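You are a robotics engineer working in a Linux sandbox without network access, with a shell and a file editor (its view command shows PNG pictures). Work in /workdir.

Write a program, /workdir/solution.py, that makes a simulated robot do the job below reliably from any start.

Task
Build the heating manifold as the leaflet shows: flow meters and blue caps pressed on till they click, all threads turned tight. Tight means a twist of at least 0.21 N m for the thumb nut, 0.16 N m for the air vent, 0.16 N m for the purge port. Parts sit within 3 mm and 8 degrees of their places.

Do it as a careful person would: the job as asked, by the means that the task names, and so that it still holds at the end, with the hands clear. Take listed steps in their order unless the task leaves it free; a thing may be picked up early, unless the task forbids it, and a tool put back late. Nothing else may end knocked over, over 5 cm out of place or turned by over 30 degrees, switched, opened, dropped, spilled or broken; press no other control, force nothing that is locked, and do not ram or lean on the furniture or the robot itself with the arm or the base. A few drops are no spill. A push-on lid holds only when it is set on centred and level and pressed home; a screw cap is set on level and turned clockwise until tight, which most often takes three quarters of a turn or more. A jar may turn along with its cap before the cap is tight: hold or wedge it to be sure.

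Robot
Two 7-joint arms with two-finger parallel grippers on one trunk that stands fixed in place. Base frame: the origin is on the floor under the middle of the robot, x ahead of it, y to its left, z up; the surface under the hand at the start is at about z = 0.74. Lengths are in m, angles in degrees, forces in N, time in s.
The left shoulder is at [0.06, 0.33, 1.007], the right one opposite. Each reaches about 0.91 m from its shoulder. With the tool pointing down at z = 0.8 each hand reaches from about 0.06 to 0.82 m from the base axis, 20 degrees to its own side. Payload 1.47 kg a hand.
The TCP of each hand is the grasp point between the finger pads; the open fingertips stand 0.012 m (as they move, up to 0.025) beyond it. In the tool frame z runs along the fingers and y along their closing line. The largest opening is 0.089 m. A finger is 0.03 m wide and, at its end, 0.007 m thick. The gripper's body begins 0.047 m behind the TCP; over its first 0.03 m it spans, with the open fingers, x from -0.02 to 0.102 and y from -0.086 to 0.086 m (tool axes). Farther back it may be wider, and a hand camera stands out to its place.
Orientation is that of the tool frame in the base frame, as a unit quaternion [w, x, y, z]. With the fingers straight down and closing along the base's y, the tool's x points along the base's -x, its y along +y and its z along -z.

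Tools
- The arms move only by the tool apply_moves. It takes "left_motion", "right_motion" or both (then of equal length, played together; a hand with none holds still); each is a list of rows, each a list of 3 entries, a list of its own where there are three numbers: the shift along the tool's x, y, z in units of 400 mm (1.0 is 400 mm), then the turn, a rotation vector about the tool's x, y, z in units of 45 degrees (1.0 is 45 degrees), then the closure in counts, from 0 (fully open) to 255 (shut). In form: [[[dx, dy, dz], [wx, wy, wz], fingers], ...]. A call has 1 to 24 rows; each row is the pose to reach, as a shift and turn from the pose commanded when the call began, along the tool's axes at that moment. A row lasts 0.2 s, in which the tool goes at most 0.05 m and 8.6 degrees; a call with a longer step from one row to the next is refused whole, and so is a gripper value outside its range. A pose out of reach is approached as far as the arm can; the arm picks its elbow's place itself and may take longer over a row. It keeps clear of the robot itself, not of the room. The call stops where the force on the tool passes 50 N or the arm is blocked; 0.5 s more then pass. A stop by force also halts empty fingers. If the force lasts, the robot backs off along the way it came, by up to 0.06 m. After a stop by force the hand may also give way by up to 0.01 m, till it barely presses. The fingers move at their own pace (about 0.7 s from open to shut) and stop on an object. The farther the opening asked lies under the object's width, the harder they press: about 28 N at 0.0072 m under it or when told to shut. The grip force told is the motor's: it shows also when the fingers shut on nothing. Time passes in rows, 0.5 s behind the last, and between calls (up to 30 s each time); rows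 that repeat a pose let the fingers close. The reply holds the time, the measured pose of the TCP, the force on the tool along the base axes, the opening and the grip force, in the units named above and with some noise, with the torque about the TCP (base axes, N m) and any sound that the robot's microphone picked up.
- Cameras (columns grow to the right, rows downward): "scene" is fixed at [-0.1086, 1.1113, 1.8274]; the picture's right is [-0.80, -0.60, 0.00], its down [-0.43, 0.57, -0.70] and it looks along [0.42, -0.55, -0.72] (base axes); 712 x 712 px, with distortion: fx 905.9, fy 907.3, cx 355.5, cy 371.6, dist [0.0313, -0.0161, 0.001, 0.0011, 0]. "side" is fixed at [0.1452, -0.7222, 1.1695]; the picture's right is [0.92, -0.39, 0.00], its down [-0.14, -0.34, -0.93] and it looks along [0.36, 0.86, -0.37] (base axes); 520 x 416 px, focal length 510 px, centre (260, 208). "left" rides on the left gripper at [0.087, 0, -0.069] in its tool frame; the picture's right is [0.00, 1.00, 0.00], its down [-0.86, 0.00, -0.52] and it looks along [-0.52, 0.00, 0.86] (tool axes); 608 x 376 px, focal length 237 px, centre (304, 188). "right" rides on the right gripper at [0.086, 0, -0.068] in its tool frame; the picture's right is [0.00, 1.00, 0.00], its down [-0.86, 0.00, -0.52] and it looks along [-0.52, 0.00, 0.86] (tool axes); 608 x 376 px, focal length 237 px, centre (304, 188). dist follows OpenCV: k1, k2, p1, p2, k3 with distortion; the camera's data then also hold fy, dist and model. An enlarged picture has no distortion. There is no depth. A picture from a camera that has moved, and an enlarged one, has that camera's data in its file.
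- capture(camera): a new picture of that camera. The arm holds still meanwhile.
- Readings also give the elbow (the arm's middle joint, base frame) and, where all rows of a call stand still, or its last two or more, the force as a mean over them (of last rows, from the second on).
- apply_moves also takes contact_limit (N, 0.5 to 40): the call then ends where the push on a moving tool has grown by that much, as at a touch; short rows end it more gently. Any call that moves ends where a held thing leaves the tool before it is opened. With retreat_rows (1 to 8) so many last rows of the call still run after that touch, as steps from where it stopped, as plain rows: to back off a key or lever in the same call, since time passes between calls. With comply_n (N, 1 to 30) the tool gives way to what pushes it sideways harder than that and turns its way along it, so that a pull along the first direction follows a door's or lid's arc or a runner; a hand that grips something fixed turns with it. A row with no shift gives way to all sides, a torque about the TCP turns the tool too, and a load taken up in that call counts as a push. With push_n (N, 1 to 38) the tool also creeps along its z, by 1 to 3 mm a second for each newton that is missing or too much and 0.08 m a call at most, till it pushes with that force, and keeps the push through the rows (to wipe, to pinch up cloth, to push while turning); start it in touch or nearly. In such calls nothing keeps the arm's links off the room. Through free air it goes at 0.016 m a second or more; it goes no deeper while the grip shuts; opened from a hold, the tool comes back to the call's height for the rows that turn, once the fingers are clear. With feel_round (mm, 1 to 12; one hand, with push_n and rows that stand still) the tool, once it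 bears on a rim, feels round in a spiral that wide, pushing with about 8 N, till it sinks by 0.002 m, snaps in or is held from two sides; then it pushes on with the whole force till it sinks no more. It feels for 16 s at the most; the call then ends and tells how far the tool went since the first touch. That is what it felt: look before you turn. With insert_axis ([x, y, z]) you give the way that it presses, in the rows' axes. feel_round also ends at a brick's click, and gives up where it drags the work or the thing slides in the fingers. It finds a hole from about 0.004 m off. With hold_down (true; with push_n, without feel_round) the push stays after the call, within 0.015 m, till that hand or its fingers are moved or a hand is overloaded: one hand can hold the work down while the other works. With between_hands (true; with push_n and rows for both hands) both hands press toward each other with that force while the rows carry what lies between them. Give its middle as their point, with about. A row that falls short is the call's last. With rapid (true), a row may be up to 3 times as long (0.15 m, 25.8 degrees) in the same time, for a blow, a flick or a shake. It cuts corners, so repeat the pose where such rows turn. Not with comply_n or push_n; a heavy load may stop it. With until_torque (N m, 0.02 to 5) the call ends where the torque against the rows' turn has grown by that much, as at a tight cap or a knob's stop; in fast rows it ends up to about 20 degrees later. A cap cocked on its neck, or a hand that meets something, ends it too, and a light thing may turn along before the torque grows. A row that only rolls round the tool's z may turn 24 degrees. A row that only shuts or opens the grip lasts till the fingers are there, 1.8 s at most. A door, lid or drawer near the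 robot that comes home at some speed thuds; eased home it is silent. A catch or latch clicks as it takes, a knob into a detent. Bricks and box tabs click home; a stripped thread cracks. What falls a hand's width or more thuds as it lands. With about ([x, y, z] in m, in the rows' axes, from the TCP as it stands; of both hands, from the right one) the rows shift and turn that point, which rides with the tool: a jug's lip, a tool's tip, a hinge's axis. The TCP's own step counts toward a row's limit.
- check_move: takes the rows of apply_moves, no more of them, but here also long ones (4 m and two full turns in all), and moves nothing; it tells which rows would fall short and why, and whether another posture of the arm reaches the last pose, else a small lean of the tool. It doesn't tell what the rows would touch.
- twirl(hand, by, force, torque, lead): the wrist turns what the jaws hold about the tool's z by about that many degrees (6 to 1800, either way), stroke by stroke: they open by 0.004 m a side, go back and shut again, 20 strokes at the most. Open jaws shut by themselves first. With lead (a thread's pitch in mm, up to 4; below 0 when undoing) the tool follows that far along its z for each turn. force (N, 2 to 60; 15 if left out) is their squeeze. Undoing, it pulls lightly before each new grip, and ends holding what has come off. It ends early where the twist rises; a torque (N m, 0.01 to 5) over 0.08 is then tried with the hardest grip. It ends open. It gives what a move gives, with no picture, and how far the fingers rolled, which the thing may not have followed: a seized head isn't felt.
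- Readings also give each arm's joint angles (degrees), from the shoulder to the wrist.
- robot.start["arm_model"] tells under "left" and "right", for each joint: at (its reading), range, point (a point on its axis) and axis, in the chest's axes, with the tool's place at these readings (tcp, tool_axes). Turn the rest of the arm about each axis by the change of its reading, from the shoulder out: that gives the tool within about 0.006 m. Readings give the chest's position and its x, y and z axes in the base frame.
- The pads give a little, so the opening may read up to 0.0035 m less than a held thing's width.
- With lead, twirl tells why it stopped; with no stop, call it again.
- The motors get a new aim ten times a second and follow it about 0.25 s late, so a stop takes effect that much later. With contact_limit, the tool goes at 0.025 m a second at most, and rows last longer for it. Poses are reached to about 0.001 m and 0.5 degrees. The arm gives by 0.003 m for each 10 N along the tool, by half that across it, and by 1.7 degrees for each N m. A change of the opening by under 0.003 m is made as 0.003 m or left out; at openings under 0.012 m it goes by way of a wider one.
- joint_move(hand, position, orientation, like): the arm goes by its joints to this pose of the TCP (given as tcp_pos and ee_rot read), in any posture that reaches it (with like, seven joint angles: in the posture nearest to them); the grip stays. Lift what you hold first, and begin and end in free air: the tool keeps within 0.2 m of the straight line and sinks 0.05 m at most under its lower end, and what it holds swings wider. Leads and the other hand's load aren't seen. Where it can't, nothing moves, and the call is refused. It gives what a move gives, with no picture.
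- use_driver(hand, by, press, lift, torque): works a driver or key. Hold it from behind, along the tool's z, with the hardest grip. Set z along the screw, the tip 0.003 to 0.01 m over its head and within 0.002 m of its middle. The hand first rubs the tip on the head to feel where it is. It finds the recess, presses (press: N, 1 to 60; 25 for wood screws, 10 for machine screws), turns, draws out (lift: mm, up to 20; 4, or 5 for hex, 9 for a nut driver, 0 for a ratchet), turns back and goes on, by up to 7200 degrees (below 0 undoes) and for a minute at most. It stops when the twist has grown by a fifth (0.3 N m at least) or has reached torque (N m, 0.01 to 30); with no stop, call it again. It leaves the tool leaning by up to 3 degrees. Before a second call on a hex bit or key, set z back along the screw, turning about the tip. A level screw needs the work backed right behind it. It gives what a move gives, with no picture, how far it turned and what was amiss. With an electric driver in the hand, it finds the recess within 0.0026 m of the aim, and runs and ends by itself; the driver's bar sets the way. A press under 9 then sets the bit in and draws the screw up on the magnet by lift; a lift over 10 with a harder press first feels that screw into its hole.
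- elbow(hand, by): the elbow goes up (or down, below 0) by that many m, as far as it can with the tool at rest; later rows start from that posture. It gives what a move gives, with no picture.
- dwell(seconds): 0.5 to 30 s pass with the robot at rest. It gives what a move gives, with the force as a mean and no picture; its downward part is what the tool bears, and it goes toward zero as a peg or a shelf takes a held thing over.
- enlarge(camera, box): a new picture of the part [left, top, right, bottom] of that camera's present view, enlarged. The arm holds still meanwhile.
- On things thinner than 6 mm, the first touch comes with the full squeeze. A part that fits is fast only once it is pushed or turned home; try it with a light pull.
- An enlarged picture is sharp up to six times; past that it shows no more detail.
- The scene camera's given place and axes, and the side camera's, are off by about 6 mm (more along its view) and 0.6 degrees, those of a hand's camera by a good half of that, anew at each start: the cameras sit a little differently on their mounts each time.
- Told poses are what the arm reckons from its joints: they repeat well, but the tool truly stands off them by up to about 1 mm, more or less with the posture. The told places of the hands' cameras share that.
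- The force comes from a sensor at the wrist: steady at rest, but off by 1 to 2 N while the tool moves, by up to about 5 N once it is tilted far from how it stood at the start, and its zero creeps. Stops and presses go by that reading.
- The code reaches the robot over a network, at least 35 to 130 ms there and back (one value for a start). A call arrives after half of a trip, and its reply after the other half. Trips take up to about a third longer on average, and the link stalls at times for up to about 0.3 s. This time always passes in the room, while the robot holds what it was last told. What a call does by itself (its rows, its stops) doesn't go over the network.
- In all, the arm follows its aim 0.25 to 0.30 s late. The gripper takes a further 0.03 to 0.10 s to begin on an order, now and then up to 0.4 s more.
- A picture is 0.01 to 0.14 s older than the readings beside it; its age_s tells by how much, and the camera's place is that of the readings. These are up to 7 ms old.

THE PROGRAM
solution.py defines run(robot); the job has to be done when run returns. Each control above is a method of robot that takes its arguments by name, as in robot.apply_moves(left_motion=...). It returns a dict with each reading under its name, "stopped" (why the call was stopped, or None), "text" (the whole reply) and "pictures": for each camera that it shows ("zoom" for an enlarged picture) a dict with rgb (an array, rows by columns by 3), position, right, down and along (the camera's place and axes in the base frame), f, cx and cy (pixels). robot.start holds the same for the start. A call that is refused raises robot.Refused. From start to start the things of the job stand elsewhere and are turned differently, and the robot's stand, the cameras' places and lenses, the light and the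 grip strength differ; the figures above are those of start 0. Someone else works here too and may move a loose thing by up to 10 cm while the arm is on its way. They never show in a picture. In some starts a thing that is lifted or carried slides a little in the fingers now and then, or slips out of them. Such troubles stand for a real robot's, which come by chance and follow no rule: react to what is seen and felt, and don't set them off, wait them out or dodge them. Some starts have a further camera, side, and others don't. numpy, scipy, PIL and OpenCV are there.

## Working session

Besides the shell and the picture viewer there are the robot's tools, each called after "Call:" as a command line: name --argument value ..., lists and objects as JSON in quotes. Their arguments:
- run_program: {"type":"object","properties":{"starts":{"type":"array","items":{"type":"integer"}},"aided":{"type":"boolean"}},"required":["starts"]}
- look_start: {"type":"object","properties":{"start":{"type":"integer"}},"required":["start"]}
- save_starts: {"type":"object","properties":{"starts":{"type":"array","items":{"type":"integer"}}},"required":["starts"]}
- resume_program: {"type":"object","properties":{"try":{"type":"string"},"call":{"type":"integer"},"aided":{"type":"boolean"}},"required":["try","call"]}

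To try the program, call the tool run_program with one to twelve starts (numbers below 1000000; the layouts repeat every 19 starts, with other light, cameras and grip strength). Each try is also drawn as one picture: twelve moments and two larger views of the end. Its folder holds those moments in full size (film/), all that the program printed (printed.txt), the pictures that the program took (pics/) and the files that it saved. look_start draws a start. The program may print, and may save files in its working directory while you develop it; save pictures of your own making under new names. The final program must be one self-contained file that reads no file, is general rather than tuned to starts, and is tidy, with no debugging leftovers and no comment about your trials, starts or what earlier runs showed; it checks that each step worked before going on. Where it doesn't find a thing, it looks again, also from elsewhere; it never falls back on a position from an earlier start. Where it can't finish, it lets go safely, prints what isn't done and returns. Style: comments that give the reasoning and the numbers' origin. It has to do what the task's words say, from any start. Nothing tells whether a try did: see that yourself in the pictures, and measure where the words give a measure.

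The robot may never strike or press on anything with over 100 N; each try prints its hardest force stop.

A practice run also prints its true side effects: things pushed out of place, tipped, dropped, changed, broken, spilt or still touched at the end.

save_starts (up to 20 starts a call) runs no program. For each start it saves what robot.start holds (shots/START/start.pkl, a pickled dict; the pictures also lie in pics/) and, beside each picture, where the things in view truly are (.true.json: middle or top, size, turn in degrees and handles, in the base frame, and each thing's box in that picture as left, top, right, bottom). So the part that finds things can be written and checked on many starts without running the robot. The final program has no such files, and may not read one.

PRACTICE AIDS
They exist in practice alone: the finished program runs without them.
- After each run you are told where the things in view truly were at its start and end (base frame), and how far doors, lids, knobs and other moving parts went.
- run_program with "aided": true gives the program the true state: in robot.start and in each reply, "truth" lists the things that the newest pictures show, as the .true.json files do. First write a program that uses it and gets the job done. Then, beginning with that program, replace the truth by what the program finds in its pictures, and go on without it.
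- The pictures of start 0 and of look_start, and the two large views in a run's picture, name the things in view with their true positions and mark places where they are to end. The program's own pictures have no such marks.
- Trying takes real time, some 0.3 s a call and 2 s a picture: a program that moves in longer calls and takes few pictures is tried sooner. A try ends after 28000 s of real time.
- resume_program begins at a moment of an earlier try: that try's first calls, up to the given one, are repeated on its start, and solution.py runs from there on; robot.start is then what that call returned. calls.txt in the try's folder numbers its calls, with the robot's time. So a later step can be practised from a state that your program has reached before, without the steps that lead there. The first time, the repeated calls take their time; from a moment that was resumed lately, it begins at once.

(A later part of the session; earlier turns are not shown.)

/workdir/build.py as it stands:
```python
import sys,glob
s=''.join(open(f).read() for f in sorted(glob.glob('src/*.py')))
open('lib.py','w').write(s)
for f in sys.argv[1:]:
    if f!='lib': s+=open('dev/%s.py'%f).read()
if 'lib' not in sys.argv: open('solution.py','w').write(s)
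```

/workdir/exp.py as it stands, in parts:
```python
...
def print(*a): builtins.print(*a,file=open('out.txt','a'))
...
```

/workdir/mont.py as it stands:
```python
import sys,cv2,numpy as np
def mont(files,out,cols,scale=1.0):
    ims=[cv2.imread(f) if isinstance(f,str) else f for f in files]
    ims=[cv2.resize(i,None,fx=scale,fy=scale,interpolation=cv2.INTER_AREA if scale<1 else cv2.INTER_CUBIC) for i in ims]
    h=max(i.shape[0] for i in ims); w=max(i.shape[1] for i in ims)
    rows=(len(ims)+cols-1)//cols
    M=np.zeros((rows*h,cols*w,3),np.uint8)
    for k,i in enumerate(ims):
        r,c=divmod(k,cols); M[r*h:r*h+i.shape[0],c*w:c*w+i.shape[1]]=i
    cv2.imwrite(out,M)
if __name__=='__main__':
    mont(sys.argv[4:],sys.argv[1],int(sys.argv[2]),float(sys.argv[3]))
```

```bash
cd /workdir && python3 build.py trace && python3 -c "import solution" && rm -f out.txt && cat lg.sh tr.sh sv.py off.py && ls runs | tail -15
```

```text
#!/bin/bash
# lg.sh run pattern
grep -v -E "^ +(~|File|try|fitter|self|raise|Errand|_run|_N|return)" runs/$1/out.txt | grep -E "${2:-.}" | cut -c1-${3:-190}
#!/bin/bash
# tr.sh run [before] [after] [max] : context of troubles
grep -v -E "^[0-9]+ +(heard|line|down)" runs/$1/out.txt | grep -B${2:-3} -A${3:-3} -m${4:-4} -E "TROUBLE|NOT HOME" | cut -c1-${5:-200}
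# sv.py run n n n [run n n]  -> v/a.png  (negative n: no overlay)
from off import *
ims=[]
for a in sys.argv[1:]:
    if '_' in a: run=a; continue
    v,K,t,d=note(run,abs(int(a))); im=overlay(v,K if int(a)>0 else [])
    cv2.putText(im,'%s %s %s'%(run,a,d['tag']),(4,14),0,.45,(255,0,255),1); ims.append(im)
c=2 if len(ims)<7 else 3
ims+=[ims[0]*0]*(-len(ims)%c)
cv2.imwrite('v/a.png',np.vstack([np.hstack(ims[i:i+c]) for i in range(0,len(ims),c)]))
# offline helpers
import pickle,glob,json,os,time,sys
os.system('python3 build.py lib')
from lib import *
from mont import mont
np.set_printoptions(precision=2,suppress=True,linewidth=200)
class FH:
    def __init__(s,side,mount): s.side=side; s.mount=mount; s.table_tint=None
def survey(k,cal=True):
    L=pickle.load(open(glob.glob('runs/01[89]_start%d'%k)[0]+'/log.pkl','rb')); H={}; V=[]
    for l in L:
        h=H.setdefault(l['side'],FH(l['side'],l['mount'])); h.pose=l['tool']; h.opening=l['opening']; v=View(l,h); v.tag=l['tag']; v.rgb=l['rgb']; V.append(v)
    if cal:
        C=pickle.load(open('cal.pkl','rb'))
        for s in H: H[s].mount=C[k,s]
    return H,V
NAME={k.name:k for k in KINDS}
def true_thing(t):
    k=NAME[t['name']]; c=np.array(t['centre'])*1000-TABLE; y=t['yaw']
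    if k is PLATE: return Thing(k,shift(c[0],c[1],0)@turn(z=y+90))
    if k in(SUPPLY,RETURN): return Thing(k,shift(*c)@turn(z=y)@shift(10,7.5 if k is SUPPLY else -7.5,-6)@turn(z=90))
    if t['tilt']>45: return Thing(k,shift(c[0],c[1],0)@turn(z=y)@k.rests['lying'])
    return Thing(k,shift(*c)@turn(z=y)@shift(*-k.middle))
def truth(k):
    T={}
    for f in glob.glob('shots/%d/pics/*.true.json'%(k%19)):
        for t in json.load(open(f))['things']: T[(t['name'],tuple(t['centre']))]=t
    return [true_thing(t) for t in T.values()]
def overlay(v,things,others=None,s=1,col=(0,255,0),im=None):
    if im is None: im=cv2.resize(np.ascontiguousarray(v.rgb[:,:,::-1]),None,fx=s,fy=s,interpolation=cv2.INTER_CUBIC)
    for u in (v.project(np.reshape(v.outline(things,v.fingers if others is None else others)[0],(-1,3)))[0]+.5)*s-.5: cv2.circle(im,(int(u[0]*16),int(u[1]*16)),8,col,-1,cv2.LINE_AA,4)
    return im
def settint(H,V):
    for h in H.values():
        h.table_tint=table_tint([v.image for v in V if v.hand is h and v.tag=='survey'])
def note(run,n):
    d=pickle.load(open('runs/%s/n%03d.pkl'%(run,n),'rb')); d['rgb']=cv2.imdecode(d['jpg'],1)
    m,tt,_=d['hands'][d['side']=='right']; h=FH(d['side'],m); h.table_tint=tt; h.pose=d['tool']; h.opening=d['opening']
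    v=View(d,h); v.rgb=d['rgb']; K=[Thing(NAME[t[0]],t[1]) for t in d['things']]
    for t,(_,_,p,i) in zip(K,d['things']): t.perched=p; t.host=None if i is None else K[i]
    return v,K,(None if d['index'] is None else K[d['index']]),d
025_start29
025_start31
025_start32
025_start37
025_start6
026_start0
026_start1
026_start21
026_start28
026_start29
026_start3
026_start31
026_start32
026_start37
026_start7
```

Call:
run_program --starts '[1,7,28]' --aided true

```text
start 1: the program ran to its end; ended at 2627 s after 1727 calls; force stops 0; side effects: none; picture: runs/027_start1/film.png
truly, at the start (base frame, m): back plate middle [0.404, 0.171, 0.777], turned -94.0 degrees; supply bar middle [0.456, 0.397, 0.764], turned 0.0 degrees; return bar middle [0.398, -0.053, 0.764], turned 4.0 degrees; clamp strap middle [0.245, 0.327, 0.745], turned 167.0 degrees; clamp strap middle [0.254, 0.145, 0.745], turned -14.0 degrees; lock ring middle [0.632, 0.629, 0.746], turned -114.0 degrees; valve insert middle [0.506, -0.222, 0.754], turned 6.0 degrees; lock ring middle [0.232, 0.464, 0.746], turned -172.0 degrees; valve insert middle [0.595, 0.101, 0.754], turned -151.0 degrees; lock ring middle [0.399, 0.595, 0.746], turned -47.0 degrees; valve insert middle [0.262, -0.206, 0.754], turned 130.0 degrees; thumb nut middle [0.567, 0.181, 0.747], turned 62.0 degrees; thumb nut middle [0.565, 0.293, 0.747], turned -155.0 degrees; flow meter middle [0.646, 0.488, 0.749], turned -140.0 degrees; valve cap middle [0.579, -0.139, 0.756], turned -165.0 degrees; flow meter middle [0.285, 0.634, 0.749], turned -85.0 degrees
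truly, at the end (base frame, m): back plate middle [0.361, 0.088, 0.777], turned -73.0 degrees; supply bar middle [0.309, 0.089, 0.78], turned -73.0 degrees; return bar middle [0.404, 0.117, 0.78], turned -73.0 degrees; clamp strap middle [0.482, 0.261, 0.745], turned 135.0 degrees; clamp strap middle [0.24, 0.14, 0.745], turned 2.0 degrees; lock ring middle [0.632, 0.629, 0.746], turned -114.0 degrees; valve insert middle [0.506, -0.222, 0.754], turned 6.0 degrees; lock ring middle [0.232, 0.464, 0.746], turned -172.0 degrees; valve insert middle [0.595, 0.101, 0.754], turned -151.0 degrees; lock ring middle [0.399, 0.595, 0.746], turned -47.0 degrees; valve insert middle [0.262, -0.206, 0.754], turned 130.0 degrees; thumb nut middle [0.567, 0.181, 0.747], turned 62.0 degrees; thumb nut middle [0.565, 0.293, 0.747], turned -155.0 degrees; flow meter middle [0.646, 0.488, 0.749], turned -140.0 degrees; valve cap middle [0.579, -0.139, 0.756], turned -165.0 degrees; flow meter middle [0.285, 0.634, 0.749], turned -85.0 degrees
Looking again: the back plate is not where it was.
Looking again: the supply bar does not go in.
Looking again: the clamp strap does not go in.
Looking again: the clamp strap does not go in.
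Looking again: the clamp strap does not go in.
Looking again: the clamp strap does not go in.
Looking again: the clamp strap does not go in.
Looking again: the clamp strap could not be reached.
Looking again: the clamp strap could not be reached.
Looking again: the clamp strap does not go in.
Looking again: the clamp strap does not go in.
Looking again: the clamp strap does not go in.
Looking again: the clamp strap does not go in.
Not fitted: clamp strap, clamp strap, thumb nut, thumb nut, flow meter, flow meter, flow meter, lock ring, lock ring, lock ring, valve insert, valve insert, valve insert, valve cap, valve cap, valve cap, purge port, air vent

start 7: the program ran to its end; ended at 2186 s after 1017 calls; force stops 0; side effects: none; picture: runs/027_start7/film.png
truly, at the start (base frame, m): back plate middle [0.414, 0.234, 0.777], turned -94.0 degrees; supply bar middle [0.401, 0.473, 0.764], turned 0.0 degrees; return bar middle [0.426, 0.002, 0.764], turned -1.0 degrees; clamp strap middle [0.251, 0.351, 0.745], turned -170.0 degrees; clamp strap middle [0.228, 0.188, 0.745], turned -179.0 degrees; lock ring middle [0.276, 0.666, 0.746], turned 150.0 degrees; valve insert middle [0.376, -0.162, 0.754], turned -113.0 degrees; lock ring middle [0.67, 0.481, 0.746], turned 179.0 degrees; valve insert middle [0.281, 0.136, 0.754], turned 137.0 degrees; lock ring middle [0.551, 0.558, 0.746], turned 47.0 degrees; valve insert middle [0.574, 0.154, 0.754], turned 37.0 degrees; thumb nut middle [0.551, 0.243, 0.747], turned 167.0 degrees; thumb nut middle [0.579, 0.327, 0.747], turned -43.0 degrees; flow meter middle [0.337, 0.42, 0.749], turned 146.0 degrees; valve cap middle [0.38, -0.258, 0.756], turned -84.0 degrees; flow meter middle [0.474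, 0.674, 0.749], turned 130.0 degrees
truly, at the end (base frame, m): back plate middle [0.414, 0.234, 0.777], turned -94.0 degrees; supply bar middle [0.365, 0.246, 0.778], turned -94.0 degrees; return bar middle [0.465, 0.24, 0.778], turned -94.0 degrees; clamp strap middle [0.406, 0.112, 0.793], turned 86.0 degrees; clamp strap middle [0.422, 0.356, 0.793], turned -94.0 degrees; lock ring middle [0.378, 0.316, 0.816], turned 86.0 degrees; lock ring middle [0.371, 0.217, 0.816], turned 39.0 degrees; valve insert middle [0.455, 0.211, 0.804], turned 107.0 degrees; lock ring middle [0.374, 0.267, 0.816], turned -30.0 degrees; valve insert middle [0.458, 0.261, 0.804], turned 98.0 degrees; thumb nut middle [0.423, 0.356, 0.805], turned 166.0 degrees; thumb nut middle [0.405, 0.113, 0.805], turned -75.0 degrees; flow meter middle [0.374, 0.267, 0.819], turned 80.0 degrees; valve cap middle [0.459, 0.261, 0.809], turned -44.0 degrees; flow meter middle [0.378, 0.317, 0.819], turned -4.0 degrees; valve cap middle [0.462, 0.311, 0.809], turned 39.0 degrees
Looking again: the clamp strap is not between the fingers, which shut to 0 mm.
Looking again: the valve insert slipped out of the left hand.
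Looking again: the purge port slipped out of the right hand.
Looking again: the purge port does not come free.
The manifold is built.

start 28: the program ran to its end; ended at 1503 s after 712 calls; force stops 0; side effects: mf block was pushed out of place; picture: runs/027_start28/film.png
truly, at the start (base frame, m): back plate middle [0.539, 0.272, 0.777], turned -89.0 degrees; supply bar middle [0.551, 0.473, 0.764], turned 0.0 degrees; return bar middle [0.597, -0.011, 0.764], turned -4.0 degrees; clamp strap middle [0.394, 0.337, 0.745], turned 19.0 degrees; clamp strap middle [0.423, 0.173, 0.745], turned 2.0 degrees; lock ring middle [0.658, 0.773, 0.746], turned 150.0 degrees; valve insert middle [0.467, 0.074, 0.754], turned 126.0 degrees; lock ring middle [0.749, 0.552, 0.746], turned 129.0 degrees; valve insert middle [0.787, -0.026, 0.754], turned 135.0 degrees; lock ring middle [0.649, 0.376, 0.746], turned 56.0 degrees; valve insert middle [0.398, 0.064, 0.754], turned 171.0 degrees; thumb nut middle [0.715, 0.268, 0.747], turned 23.0 degrees; thumb nut middle [0.748, 0.165, 0.747], turned -59.0 degrees; flow meter middle [0.47, 0.674, 0.749], turned 174.0 degrees; valve cap middle [0.505, -0.257, 0.756], turned -89.0 degrees; flow meter middle [0.403, 0.63, 0.749], turned 2.0 degrees
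truly, at the end (base frame, m): back plate middle [0.539, 0.272, 0.777], turned -89.0 degrees; supply bar middle [0.49, 0.28, 0.778], turned -89.0 degrees; return bar middle [0.589, 0.281, 0.778], turned -89.0 degrees; clamp strap middle [0.538, 0.394, 0.793], turned 91.0 degrees; clamp strap middle [0.541, 0.15, 0.793], turned 91.0 degrees; lock ring middle [0.658, 0.773, 0.746], turned 150.0 degrees; valve insert middle [0.658, 0.095, 0.75], turned 174.0 degrees; lock ring middle [0.749, 0.552, 0.746], turned 129.0 degrees; valve insert middle [0.787, -0.026, 0.754], turned 135.0 degrees; lock ring middle [0.649, 0.376, 0.746], turned 56.0 degrees; valve insert middle [0.437, 0.234, 0.75], turned -56.0 degrees; thumb nut middle [0.538, 0.394, 0.805], turned -4.0 degrees; thumb nut middle [0.541, 0.15, 0.805], turned -81.0 degrees; flow meter middle [0.497, 0.301, 0.819], turned 46.0 degrees; valve cap middle [0.505, -0.257, 0.756], turned -89.0 degrees; flow meter middle [0.464, 0.142, 0.757], turned -132.0 degrees
Looking again: the flow meter slipped out of the left hand.
Looking again: the flow meter is not where it was.
Looking again: there is no way to get at the flow meter.
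Looking again: no flow meter is in sight.
Looking again: no flow meter is in sight.
Looking again: no flow meter is in sight.
Looking again: there is no way to get at the flow meter.
Looking again: there is no way to get at the flow meter.
Looking again: no flow meter is in sight.
Looking again: no flow meter is in sight.
Not fitted: flow meter, lock ring, lock ring, lock ring, valve insert, valve insert, valve insert, valve cap, valve cap, valve cap, purge port, air vent
```

```bash
cd /workdir && ./lg.sh 027_start1 . 220 | head -70
```

```text
45 survey  n001 n010
45 found  24 0.41
45 plan bar left [465.1 404.8  24. ] 4.39 back plate [361.6 173.8] [0, 0] 32.40
51 look bar n011 0.47 (0.68 0.50) [-0.3  0.3 -0. ] TRUE [1.2 0.5 0. ] tilt 0/0
59 hold bar n012 0.72 -0.01 -1.00 -0.3:0.33 -0.0:0.35 1.2:0.32 9.7:0.15 TRUE [-0.3 -0.5  0.9] tilt 2/0
59 line bar 0.14 [-0.2 -0.8 -0. ]
64 hold bar n013 0.67 1.01 -1.00 0.7:0.47 0.9:0.47 1.0:0.47 1.3:0.46 TRUE [1.  0.5 1.2] tilt 3/0
64 line bar 1 [0. 0. 0.]
72 bear bar 4.7/0.0 3.3/0.4 1.8/0.6 1.0/2.2 1.0/5.3 0.9/7.9 0.9/7.9 | 0.93 [ 0.1  0.4 -0.9] [-2.5  0.4 -7.9] 
72 down bar 0.93 [-2.6 -0.4  7.9] 32.10
76 TROUBLE  the back plate is not where it was
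102 review  n014 n021
102 gone  (back plate [404.5 170.5  37. ]) (return bar [407.8 -59.1  24. ]) (clamp strap [244.5 326.6   5. ]) (clamp strap [254.1 146.4   5. ])
102 found plate [361.5  88.1  37. ] 0.00 0.50
102 found bar [411.4 -78.9  24. ] 0.00 0.39
102 found strap [235.7 329.5   5. ] 0.00 0.68
102 found strap [239.8 140.2   5. ] 0.00 0.64
102 plan bar left [464.8 405.1  24. ] 4.08 back plate [321.1  75.4] [0, 0] 32.40
108 look bar n022 0.50 (0.72 0.50) [-1.1 -0.7 -0. ] TRUE [ 1.3 -0.1  0. ] tilt 0/0
115 hold bar n023 0.80 0.31 -1.00 0.1:0.48 0.2:0.47 0.2:0.48 0.3:0.49 TRUE [1.  0.4 0.4] tilt 0/0
115 line bar 0.83 [ 0.2  0.4 -0.5]
123 bear bar 20.7/0.0 18.9/-0.2 17.6/-0.1 15.8/-0.1 14.2/-0.1 12.8/-0.1 | 11.35 [ -0.1  -0.7 -11.3] [ 0.3  0.1 -0.2] 
128 bear bar 5.4/-0.1 5.2/3.9 4.9/3.6 4.9/3.5 | 4.89 [ 0.2 -0.7 -4.9] [-0.9  0.8 -3.5] 
128 down bar 4.89 [-1.1  0.7  3.5] 32.10
131 hold bar n024 0.75 -0.05 -1.00 -0.0:0.45 0.1:0.43 0.2:0.44 9.6:0.19 TRUE [ 0.8  0.3 -0.2] tilt 2/0
131 line bar 0.85 [-0.   0.2  0.1]
140 bear bar 21.4/0.0 19.6/0.1 18.0/0.0 16.6/0.0 14.8/0.2 14.0/0.1 12.3/-0.0 | 10.66 [ -1.3  -0.4 -10.7] [0.1 0.1 0. ] 
145 bear bar 5.1/0.0 4.8/4.3 4.8/4.7 4.8/4.9 | 4.82 [-0.3 -0.6 -4.8] [-0.7 -0.1 -4.9] 
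145 down bar 4.82 [-0.1  0.7  4.9] 32.10
148 hold bar n025 0.74 0.12 -1.00 -0.0:0.42 0.1:0.42 0.3:0.39 11.0:0.14 TRUE [ 0.6 -0.   0.4] tilt 2/0
148 line bar 0.83 [ 0.1 -0.2 -0.1]
156 bear bar 21.1/0.0 19.4/-0.2 17.8/-0.1 16.2/0.1 15.0/-0.0 13.2/-0.2 | 11.58 [  1.2  -0.5 -11.6] [0.  0.1 0.2] 
161 bear bar 5.7/-0.2 5.3/3.6 5.2/3.9 5.2/3.9 | 5.20 [ 0.4 -0.3 -5.2] [-1.3  0.9 -3.9] 
161 down bar 5.20 [-1.2  0.9  3.9] 32.10
164 hold bar n026 0.72 -0.06 -1.00 -0.1:0.41 -0.0:0.40 0.2:0.40 10.9:0.16 TRUE [ 0.4  0.5 -0.3] tilt 2/0
164 line bar 0.84 [-0.1 -0.   0.1]
172 bear bar 20.9/0.0 19.1/-0.1 17.8/0.0 16.2/0.1 14.5/0.0 13.3/0.1 | 11.57 [ -2.9  -0.7 -11.6] [-0.   0.1 -0. ] 
177 bear bar 4.7/0.7 4.7/4.8 4.6/5.2 4.5/5.4 | 4.46 [-3.3 -0.4 -4.5] [-1.   0.4 -5.4] 
177 down bar 4.46 [-0.7  0.8  5.4] 32.10
180 hold bar n027 0.73 -0.08 -1.00 -0.1:0.43 0.0:0.42 0.2:0.42 11.3:0.16 TRUE [ 0.5 -0.6  0.1] tilt 2/0
180 line bar 0.83 [ 0.   0.3 -0.2]
188 bear bar 20.5/0.0 18.7/-0.1 17.4/-0.1 15.6/0.0 14.4/0.1 13.0/-0.1 | 11.89 [  2.4   0.2 -11.9] [ 0.  -0.1 -0. ] 
193 bear bar 6.0/-0.1 5.3/2.7 5.3/3.0 5.3/3.0 | 5.28 [ 1.7 -0.2 -5.3] [-1.2  0.1 -3.1] 
193 down bar 5.28 [-0.5  1.1  3. ] 32.10
196 hold bar n028 0.73 -0.07 -1.00 -0.1:0.42 0.1:0.41 0.3:0.40 10.8:0.13 TRUE [1.1 0.5 0.7] tilt 2/0
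196 line bar 0.82 [-0.1 -0.3 -0. ]
204 bear bar 21.0/0.0 19.6/0.1 18.1/0.9 16.8/1.2 15.2/0.1 13.5/0.2 | 11.88 [ -0.3   0.4 -11.9] [ 0.1 -0.8 -0.1] 
209 bear bar 4.3/-0.2 4.1/4.6 4.1/5.1 4.1/5.1 | 4.08 [ 0.2  0.  -4.1] [-0.7  0.5 -5.1] 
209 down bar 4.08 [-0.7  0.5  5.1] 32.10
212 hold bar n029 0.73 -0.14 -1.00 -0.1:0.44 -0.0:0.43 0.1:0.43 10.8:0.18 TRUE [0.  0.5 0.4] tilt 2/0
212 line bar 0.84 [0.1 0.  0.2]
221 bear bar 21.5/0.0 19.9/0.1 18.3/0.5 16.6/0.1 15.2/-0.1 13.3/-0.1 12.3/-0.0 | 10.61 [ -0.9  -0.5 -10.6] [-0.3  0.   0. ] 
226 bear bar 4.4/0.2 4.3/4.4 4.3/5.2 4.3/5.3 | 4.31 [-0.9 -0.4 -4.3] [-0.4 -0.4 -5.3] 
226 down bar 4.31 [0.3 0.5 5.3] 32.10
231 hold bar n030 0.73 -0.49 -1.00 -0.7:0.52 -0.5:0.53 -0.3:0.52 10.0:0.23 TRUE [ 0.8 -0.1  0.3] tilt 2/0
231 line bar 1 [0. 0. 0.]
236 bear bar 3.9/0.0 3.0/0.2 2.6/2.4 | 0.37 [-0.9 -0.6 -0.4] [ 1.2  0.2 -2.8] 
236 down bar 0.37 [ 1.2 -0.2  2.8] 32.10
240 TROUBLE  the supply bar does not go in
267 review  n031 n038
267 gone 
267 plan bar left [463.7 404.4  24. ] 8.08 back plate [320.8  74.9] [0, 0] 32.40
273 look bar n039 0.50 (0.72 0.50) [-0.2 -0.6 -0. ] TRUE [1.4 0.2 0. ] tilt 0/0
280 hold bar n040 0.80 0.11 -1.00 0.1:0.50 0.2:0.48 0.2:0.47 0.3:0.48 TRUE [ 1.2 -0.1 -0.3] tilt 0/0
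280 line bar 0.83 [ 0.2 -0.  -0.1]
289 bear bar 21.7/0.0 19.7/-0.2 18.3/0.2 16.3/-0.1 14.8/0.1 13.8/0.1 12.2/0.1 | 10.55 [ -0.5  -0.1 -10.6] [ 0.2 -0.3 -0. ] 
294 bear bar 5.3/-0.0 5.0/4.3 5.0/4.9 4.9/4.8 | 4.90 [ 0.3 -0.3 -4.9] [-1.4  0.3 -4.9] 
294 down bar 4.90 [-0.7  1.3  4.8] 32.10
297 hold bar n041 0.78 0.07 -1.00 -0.0:0.50 0.0:0.50 0.1:0.51 0.2:0.51 TRUE [ 1.2 -0.2  0.2] tilt 1/0
297 line bar 0.83 [0.  0.3 0.1]
```

View /workdir/runs/027_start1/film.png

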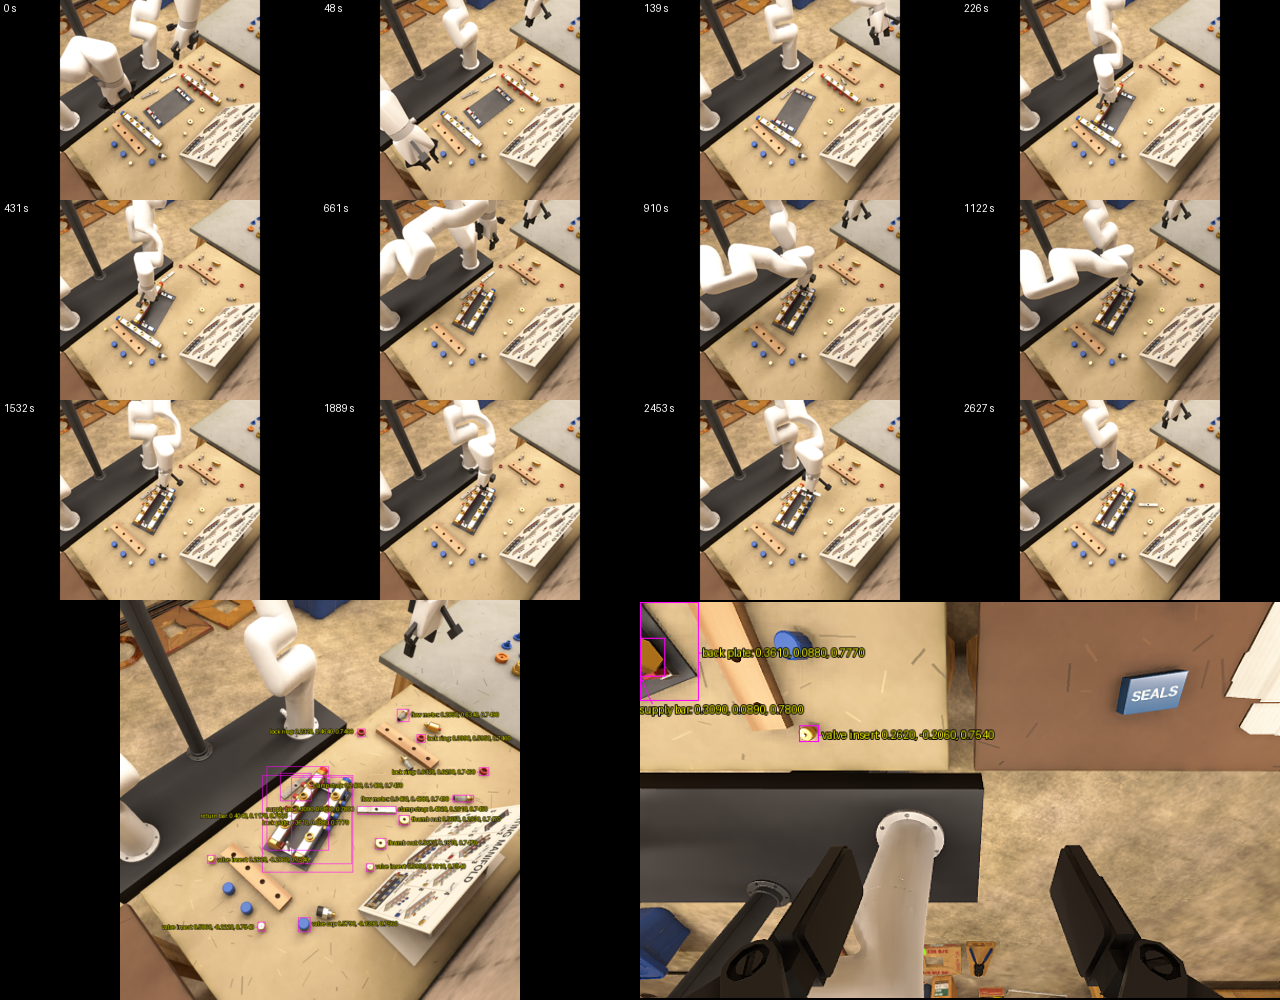

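```bash
cd /workdir && ./lg.sh 027_start1 "plan|TROUBLE|inspect|down|gone|found|group" 170 | sed -n 14,75p | awk 'NR<8 || !/down/ || NR%3==0' && python3 sv.py 027_start1 23 -23 14 -14
```

```text
177 down bar 4.46 [-0.7  0.8  5.4] 32.10
193 down bar 5.28 [-0.5  1.1  3. ] 32.10
209 down bar 4.08 [-0.7  0.5  5.1] 32.10
226 down bar 4.31 [0.3 0.5 5.3] 32.10
236 down bar 0.37 [ 1.2 -0.2  2.8] 32.10
240 TROUBLE  the supply bar does not go in
267 gone 
267 plan bar left [463.7 404.4  24. ] 8.08 back plate [320.8  74.9] [0, 0] 32.40
294 down bar 4.90 [-0.7  1.3  4.8] 32.10
347 down bar 2.85 [-0.3  0.5  5.2] 32.10
384 inspect bar n046 0.74 0.3:0.44/0.73 2.1:0.42/0.69 5.7:0.32/0.55 8.3:0.29/0.50 [-0. -0.] TRUE [ 1.9 -0.2 -1.2] tilt 1/0
384 plan bar left [411.4 -78.9  24. ] 7.93 None [580. 560.] [15, 15] 32.40
406 plan bar left [580.1 559.7  24. ] 7.50 back plate [401.1 100.8] [0, 0] 32.40
435 inspect bar n054 0.69 -0.1:0.37/0.69 2.1:0.33/0.62 5.6:0.26/0.50 8.5:0.24/0.47 [ 0.2 -0.2] TRUE [ 1.4 -0.4 -0.3] tilt 1/0
435 plan strap right [235.7 329.5   5. ] 4.91 back plate [323.3 212. ] [0, 0] 20
482 down strap 24.08 [0.  0.1 3.2] 20.00
520 down strap 24.16 [0.2 0.9 5.2] 20.00
547 TROUBLE  the clamp strap does not go in
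574 group plate 0.42 [0.3 0.5 0. ]
574 gone 
574 plan strap right [235.6 329.6   5. ] 6.18 back plate [323.7 212.1] [0, 0] 20
621 down strap 24.49 [0.1 0.4 3.7] 20.00
657 down strap 24.50 [0.3 0.1 3.6] 20.00
683 TROUBLE  the clamp strap does not go in
714 group plate 0.37 [ 0.6 -0.6  0. ]
714 gone 
714 plan strap right [235.5 330.4   5. ] 8.94 back plate [323.1 211.3] [0, 0] 20
758 down strap 24.73 [0.4 0.6 3.8] 20.00
794 down strap 24.84 [0.4 0.9 4.1] 20.00
820 TROUBLE  the clamp strap does not go in
849 group plate 0.36 [0.1 0.5 0. ]
849 gone 
849 plan strap right [235.2 330.7   5. ] 10.21 back plate [323.8 211.8] [0, 0] 20
893 down strap 25.23 [0.7 0.3 3.3] 20.00
```

View /workdir/v/a.png

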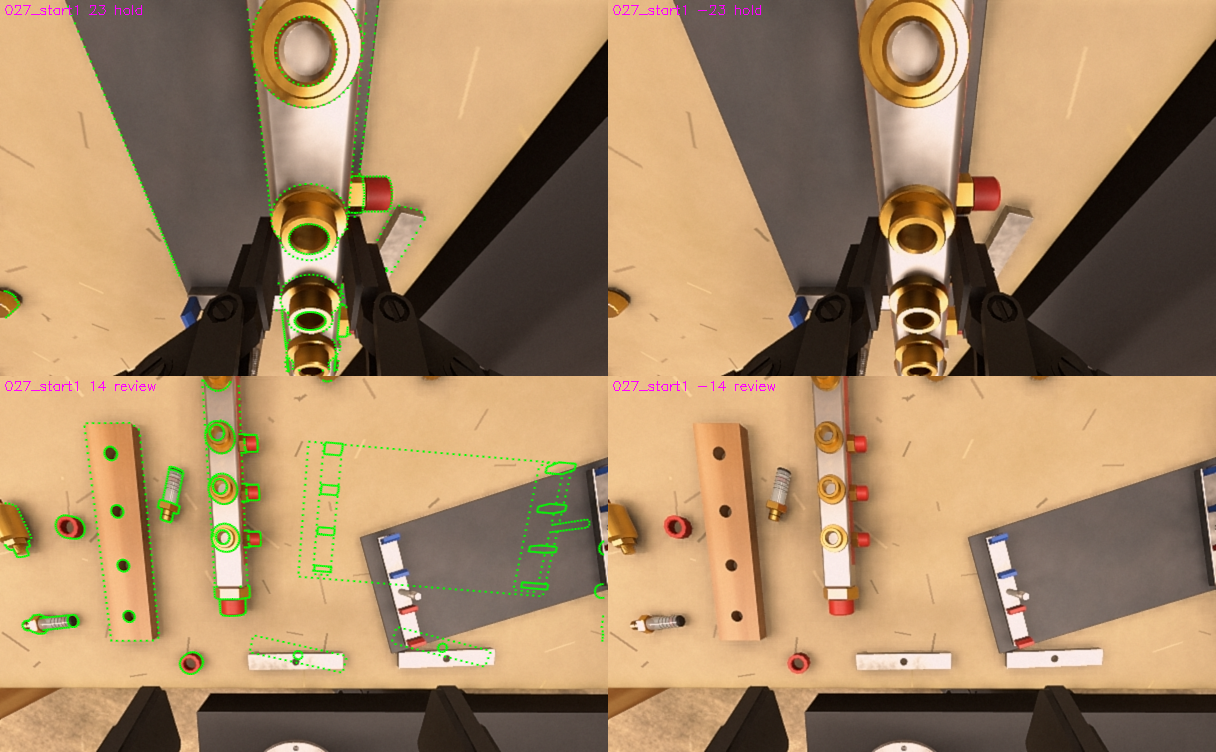

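```bash
cd /workdir && ./lg.sh 027_start28 . 200 | grep -v -E "^[0-9]+ +(heard|line|down|bear)" | awk '/TROUBLE/ && !s {s=NR} {a[NR]=$0} END{for(i=s-8;i<=NR;i++) print a[i]}' | head -90
```

```text
343 rests meter n044 0.69 False [ 0.5 -0.7 -0. ] TRUE [ 0.5 -0.7  0.6] tilt 94/94
343 plan meter right [680.5  59.3   9.6] 9.85 wooden block [504.8 -89. ] [45, -49] 15.00
350 look meter n045 0.75 (0.87 1.00) [ 0.5  0.7 -0. ] TRUE [-0.4 -0.   0.4] tilt 94/94
358 hold meter n046 0.78 -0.47 -1.00 -0.5:0.31 -0.5:0.31 6.1:0.16 7.9:0.13 0.5:0.31 0.9:0.30 1.1:0.30 1.5:0.31 TRUE [-0.3  0.3 -0.1] tilt 0/0
372 inspect meter n047 0.76 -0.1:0.27/0.73 1.8:0.23/0.61 7.3:0.19/0.55 11.2:0.18/0.63 [-0.  0.] TRUE [ 0.4  0.2 -0.4] tilt 0/0
372 plan meter left [504.6 -89.5  35. ] 10.00 supply bar [498.  250.4] [0, 0] 15.00
378 look meter n048 0.42 (0.49 0.99) [-0.2 -0.8 -0. ] TRUE [ 0.2 -0.7  0. ] tilt 0/0
383   stopped apply_moves stopped in row 15 (left hand): the held thing left the tool; the commanded pose is now the measured one
385 TROUBLE  the flow meter slipped out of the left hand
409 review  n049 n056
409 group plate 0.40 [-0.5 -0.   0.4]
409 gone  (wooden block [534.6 -89.6   8.8]) (valve insert [398.1  63.9  14. ]) (valve insert [467.   75.2  14. ]) (valve cap [402.4 -19.3  15.5])
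409 found block [468.8  89.2   9.3] 0.00 0.63
409 found cap [352.8  15.6  15.5] 0.00 0.64
415 examine cap n057 n058 [353.3  15.7  15.5] (0.70 0 68) (0.70 0 54) (0.41 180 -133) (0.32 90 -127)
415 found insert [657.2  95.5   9.3] 90.00 0.62
424 examine insert n059 n060 [657.2  94.1   9.3] (0.67 90 84) (0.67 90 84) (0.31 90 -108) TRUE [ 0.2 -1.2 -0.7] tilt 90/90
424 found insert [436.6 233.7   9.3] 90.00 0.56
431 examine insert n061 n062 [437.1 233.1   9.3] (0.55 90 114) (0.51 90 107) (0.35 90 -60) TRUE [-0.1 -0.9 -0.7] tilt 73/90
431 restored meter [498.  250.5  79.9] 1
431 plan meter left [498.  250.5  79.9] 10.11 supply bar [498.  250.4] [0, 0] 15.00
435 look meter n063 0.04 (0.07 1.00) [ 3.6  1.7 -0. ]
437 TROUBLE  the flow meter is not where it was
464 review  n064 n071
464 group plate 0.46 [-0.1 -0.7  0.4]
464 gone 
464 found meter [464.7 141.9   9.6] 94.00 0.40
473 examine meter n072 n073 [461.2 137.7   9.6] (0.40 94 104) (0.26 173 155) TRUE [ 0.3 -5.1 -7.5] tilt 112/94
473 TROUBLE  there is no way to get at the flow meter
500 review  n074 n081
500 group plate 0.45 [-0.6 -0.3  0.4]
500 gone  (flow meter [461.2 137.7   9.6])
500 TROUBLE  no flow meter is in sight
529 review  n082 n089
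529 group plate 0.41 [-0.1 -0.4  0. ]
529 gone 
529 TROUBLE  no flow meter is in sight
557 review  n090 n097
557 group plate 0.41 [-0.4 -0.6  0.4]
557 gone 
557 TROUBLE  no flow meter is in sight
582 review  n098 n105
582 group plate 0.44 [-0.3 -0.2  0.4]
582 gone 
582 found meter [463.7 141.1   9.6] 94.00 0.37
590 examine meter n106 n107 [461.3 137.8   9.6] (0.40 94 104) (0.08 175 179) TRUE [ 0.3 -5.  -7.5] tilt 112/94
590 TROUBLE  there is no way to get at the flow meter
616 review  n108 n115
616 group plate 0.48 [-0.2 -0.5  0.4]
616 gone  (flow meter [461.3 137.8   9.6])
616 found meter [464.3 142.    9.6] 94.00 0.42
625 examine meter n116 n117 [461.4 137.9   9.6] (0.39 94 105) (0.26 173 140) TRUE [ 0.2 -4.9 -7.4] tilt 112/94
625 TROUBLE  there is no way to get at the flow meter
652 review  n118 n125
652 group plate 0.44 [-0.6  0.3  0.4]
652 gone  (flow meter [461.4 137.9   9.6])
652 TROUBLE  no flow meter is in sight
681 review  n126 n133
681 group plate 0.40 [-0.2 -0.5  0.4]
681 gone 
681 TROUBLE  no flow meter is in sight
709 review  n134 n141
709 group plate 0.41 [-0.2 -0.6  0.4]
709 gone 
712 end, cpu 126.73
```

View /workdir/runs/027_start28/film.png

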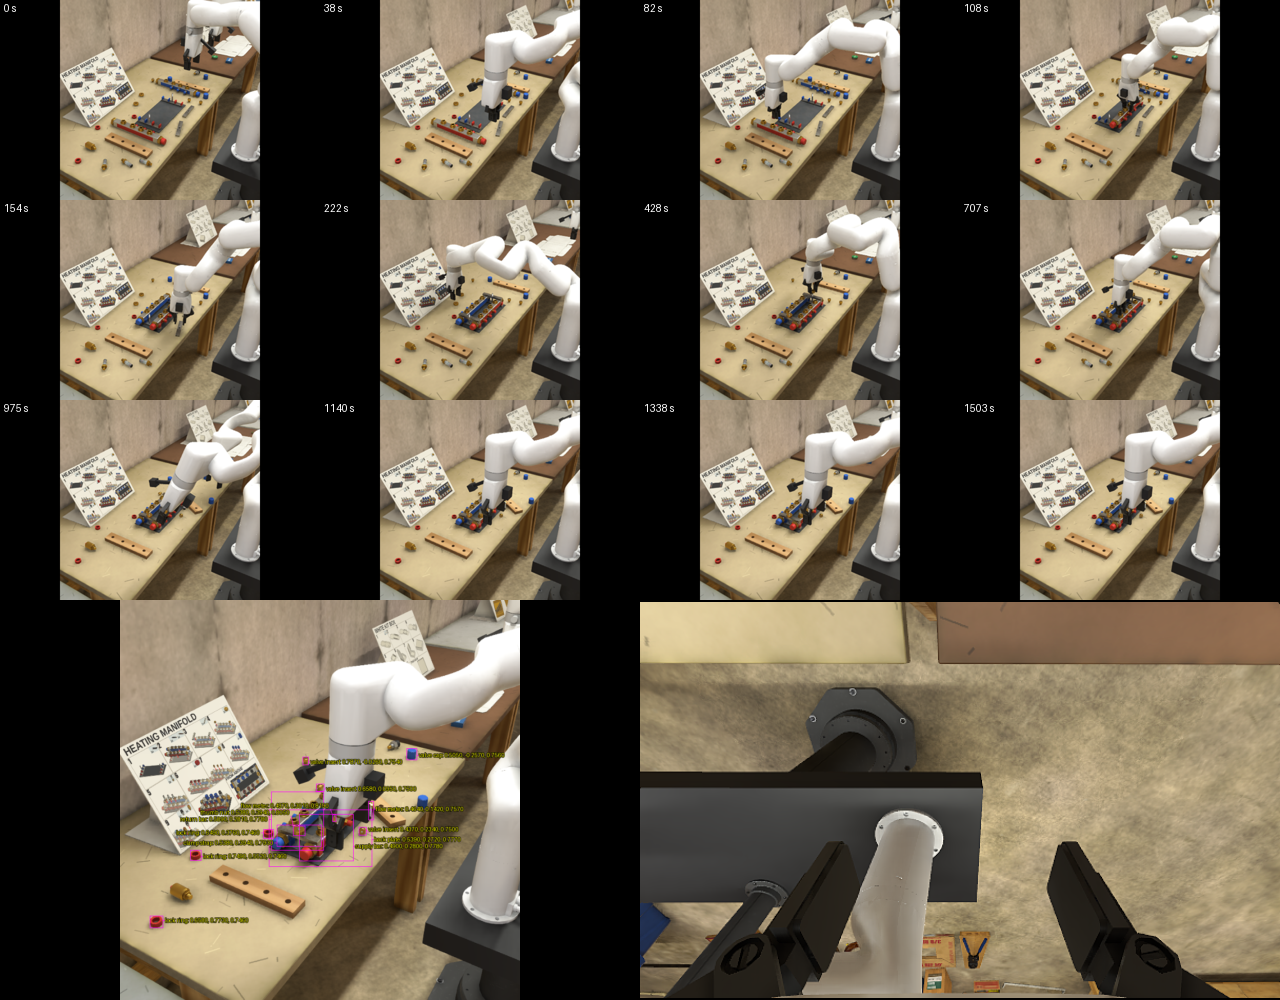

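```bash
cd /workdir && sed -n '376,388p' runs/027_start28/calls.txt | cut -c1-260; ls runs/027_start28 | grep -v '^n[0-9]'; ./tr.sh 027_start7 4 5 6 170
cat > solution.py <<'EOF'
import numpy as np
def run(robot):
    r=robot.start
    print({k:v for k,v in r.items() if k.startswith('left') or k=='stopped'})
    r=robot.dwell(seconds=0.5)
    print(r['text'][:900])
    r=robot.enlarge(camera='left',box=[152,110,456,298])
    r=robot.capture(camera='scene')
    print([(t['name'],t['centre'],t['tilt']) for t in r['truth']['things'] if 'meter' in t['name'] or 'block' in t['name']] if isinstance(r['truth'],dict) else [(t['name'],t['centre'],t['tilt']) for t in r['truth'] if 'meter' in t['name']])
EOF
```

```text
376 914.5 s apply_moves
377 915.6 s apply_moves
378 915.7 s enlarge
379 916.8 s apply_moves
380 919.0 s apply_moves
381 920.2 s apply_moves
382 922.2 s apply_moves
383 925.8 s apply_moves
384 927.2 s apply_moves
385 928.6 s apply_moves
386 932.4 s apply_moves
387 933.8 s apply_moves
388 933.9 s enlarge
calls.txt
film
film.png
out.txt
pics
printed.txt
solution.py
168 bear strap 29.8/0.0 28.1/-0.1 26.7/-0.1 25.5/-0.0 23.8/0.1 21.7/0.0 | 20.67 [ -0.5  -0.6 -20.7] [-0.1  0.1 -0.1] 
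173 inspect strap n033 0.81 -0.1:0.30/0.86 2.1:0.33/0.84 5.3:0.28/0.77 8.3:0.24/0.66 [-0.8  0.2] TRUE [-0.7 -0.8 -0.1] tilt 0/0
173 plan strap right [250.2 351.8   5. ] 6.66 back plate [405.1 110.4] [0, 0] 20
179 look strap n034 0.71 (0.85 1.00) [ 0.7 -0.8 -0. ] TRUE [-0.  0.  0.] tilt 0/0
184 TROUBLE  the clamp strap is not between the fingers, which shut to 0 mm
212 review  n035 n042
212 group plate 0.50 [-0.1  1.   0.2]
212 gone 
212 found strap [243.3 265.6   5. ] 0.00 0.63
212 plan strap right [243.3 265.6   5. ] 4.72 back plate [405.1 110.4] [0, 0] 20
--
600 bear insert 10.8/0.4 10.7/5.9 10.6/9.9 6.5/3.0 6.4/9.3 4.6/4.4 4.5/8.8 2.8/4.4 2.8/9.2 0.4/4.4 0.4/10.5 | -1.01 [ 0.5 -0.2  1. ] [-0.2  0.2 -8.1] snap
603 inspect insert n084 0.78 0.1:0.54/0.83 1.6:0.54/0.83 5.5:0.31/0.63 10.1:0.17/0.50 [-0.3  0.1] TRUE [-0.2 -0.9 -0.2] tilt 0/0
603 plan insert left [573.7 152.8  14. ] 4.24 return bar [458.5 260.3] [0, 0] 18.80
606 look insert n085 0.74 (0.86 1.00) [-0.3  0.1 -0. ] TRUE [ 0.3 -1.2 -0. ] tilt 0/0
612 TROUBLE  the valve insert slipped out of the left hand
637 review  n086 n093
637 group plate 0.46 [-0.6  0.7  0.1]
637 gone 
637 found insert [573.2 154.6  14. ] 0.00 0.64
646 examine insert n094 n095 [573.1 153.7  14. ] (0.71 0 19) (0.70 0 -106) (0.28 90 -116) (0.27 90 82) TRUE [-0.2 -0.2  0. ] tilt 0/0
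--
809 bear cap 1.9/1.7 1.8/5.0 1.7/8.1 1.7/9.8 1.6/12.8 | 0.72 [-0.2  0.2 -0.7] [ -1.4  -0.2 -14.4] snap
812 inspect cap n110 0.82 0.1:0.66/0.87 1.2:0.64/0.86 4.7:0.46/0.70 8.8:0.30/0.61 [-0.3 -0.3]
812 plan port right [ 257.6 -262.2   13. ] 9.48 wooden block [474.4 -91.2] [-35, 55] 30.00
816 look port n111 0.52 (0.66 1.00) [-0.6  0.   0. ]
822 TROUBLE  the purge port slipped out of the right hand
850 review  n112 n119
850 group plate 0.48 [-0.4  0.   0.1]
850 gone 
850 found port [ 248.5 -245.    13. ] 90.00 0.56
856 examine port n120 n121 [ 248.4 -245.7   13. ] (0.55 90 -4) (0.55 90 -4) (0.15 90 157) (0.06 0 -3)
856 plan port right [ 248.4 -245.7   13. ] 9.47 wooden block [474.4 -91.2] [-35, 55] 30.00
859 look port n122 0.46 (0.61 1.00) [-2.2 -0.2  0. ]
866 TROUBLE  the purge port does not come free
892 review  n123 n130
892 group plate 0.47 [-0.6 -0.4  0.1]
892 gone 
892 found port [ 242.6 -245.2   13. ] 90.00 0.61
898 examine port n131 n132 [ 241.7 -245.2   13. ] (0.56 90 -3) (0.56 90 -3) (0.14 90 167) (0.05 0 12)
```

Call:
resume_program --try "027_start28" --call 382 --aided true

```text
start 28: the program ran to its end; ended at 923 s after 3 calls; force stops 0; side effects: mf meter is still touched; picture: runs/028_start28/film.png
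truly, at the start (base frame, m): back plate middle [0.539, 0.272, 0.777], turned -89.0 degrees; supply bar middle [0.551, 0.473, 0.764], turned 0.0 degrees; return bar middle [0.597, -0.011, 0.764], turned -4.0 degrees; clamp strap middle [0.394, 0.337, 0.745], turned 19.0 degrees; clamp strap middle [0.423, 0.173, 0.745], turned 2.0 degrees; lock ring middle [0.658, 0.773, 0.746], turned 150.0 degrees; valve insert middle [0.467, 0.074, 0.754], turned 126.0 degrees; lock ring middle [0.749, 0.552, 0.746], turned 129.0 degrees; valve insert middle [0.787, -0.026, 0.754], turned 135.0 degrees; lock ring middle [0.649, 0.376, 0.746], turned 56.0 degrees; valve insert middle [0.398, 0.064, 0.754], turned 171.0 degrees; thumb nut middle [0.715, 0.268, 0.747], turned 23.0 degrees; thumb nut middle [0.748, 0.165, 0.747], turned -59.0 degrees; flow meter middle [0.47, 0.674, 0.749], turned 174.0 degrees; valve cap middle [0.505, -0.257, 0.756], turned -89.0 degrees; flow meter middle [0.403, 0.63, 0.749], turned 2.0 degrees
truly, at the end (base frame, m): back plate middle [0.539, 0.272, 0.777], turned -89.0 degrees; supply bar middle [0.49, 0.28, 0.778], turned -89.0 degrees; return bar middle [0.589, 0.281, 0.778], turned -89.0 degrees; clamp strap middle [0.538, 0.394, 0.793], turned 91.0 degrees; clamp strap middle [0.541, 0.15, 0.793], turned 91.0 degrees; lock ring middle [0.658, 0.773, 0.746], turned 150.0 degrees; valve insert middle [0.467, 0.074, 0.754], turned 126.0 degrees; lock ring middle [0.749, 0.552, 0.746], turned 129.0 degrees; valve insert middle [0.787, -0.026, 0.754], turned 135.0 degrees; lock ring middle [0.649, 0.376, 0.746], turned 56.0 degrees; valve insert middle [0.398, 0.064, 0.754], turned 171.0 degrees; thumb nut middle [0.538, 0.394, 0.805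], turned -4.0 degrees; thumb nut middle [0.541, 0.15, 0.805], turned -81.0 degrees; flow meter middle [0.497, 0.301, 0.819], turned 46.0 degrees; valve cap middle [0.505, -0.257, 0.756], turned -89.0 degrees; flow meter middle [0.506, -0.09, 0.777], turned -34.0 degrees
{'stopped': None, 'left_tcp_pos': [0.5044, -0.09, 0.8223], 'left_ee_rot': [0.0, 0.925, -0.381, 0.001], 'left_contact_force': [0.1, 0.3, -0.7], 'left_torque': [-0.05, 0.01, 0.0], 'left_opening': 0.0147, 'left_grasp_force': 27.5, 'left_joint angles': [23.3, 38.9, 25.5, 90.4, -19.3, 54.9, 10.2], 'left_elbow': [0.2539, 0.2221, 1.2049], "left joints allow a turn about the tool's z of": [200.0, -200.0]}
time: 923.3
left_tcp_pos: [0.5042, -0.09, 0.822]
left_ee_rot: [0.0, 0.925, -0.381, 0.001]
left_contact_force: [0.1, 0.3, -0.8]
left_mean force: [0.16, 0.27, -0.77]
left_torque: [-0.05, 0.01, 0.0]
left_opening: 0.0147
left_grasp_force: 27.7
left_joint angles: [23.3, 38.9, 25.5, 90.4, -19.3, 54.9, 10.2]
left_elbow: [0.2539, 0.2221, 1.2049]
right_tcp_pos: [0.2781, -0.4188, 1.0401]
right_ee_rot: [0.0, 1.0, -0.002, 0.001]
right_contact_force: [0.3, -0.1, 0.7]
right_mean force: [0.27, -0.06, 0.73]
right_torque: [0.01, 0.04, -0.01]
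right_opening: 0.0285
right_grasp_force: 0.0
right_joint angles: [1.8, -51.8, -15.3, 143.7, -12.0, 87.1, -7.0]
right_elbow: [-0.1389, -0.35, 1.2281]
chest position: [0.0001, -0.0001, 1.0071]
chest axes: [[1.0, 0.0, 0.0], [0.0, 1.0, 0.0], [0.0, 0.0, 1.0]]
[('flow meter', [0.497, 0.301, 0.819], 0), ('flow meter', [0.506, -0.09, 0.777], 1)]
```

```bash
cd /workdir; ls runs/028_start28/pics | tail; cp $(ls runs/028_start28/pics/*zoom*.png | tail -1) v/b.png
```

```text
430_zoom.json
430_zoom.png
431_scene.json
431_scene.png
```

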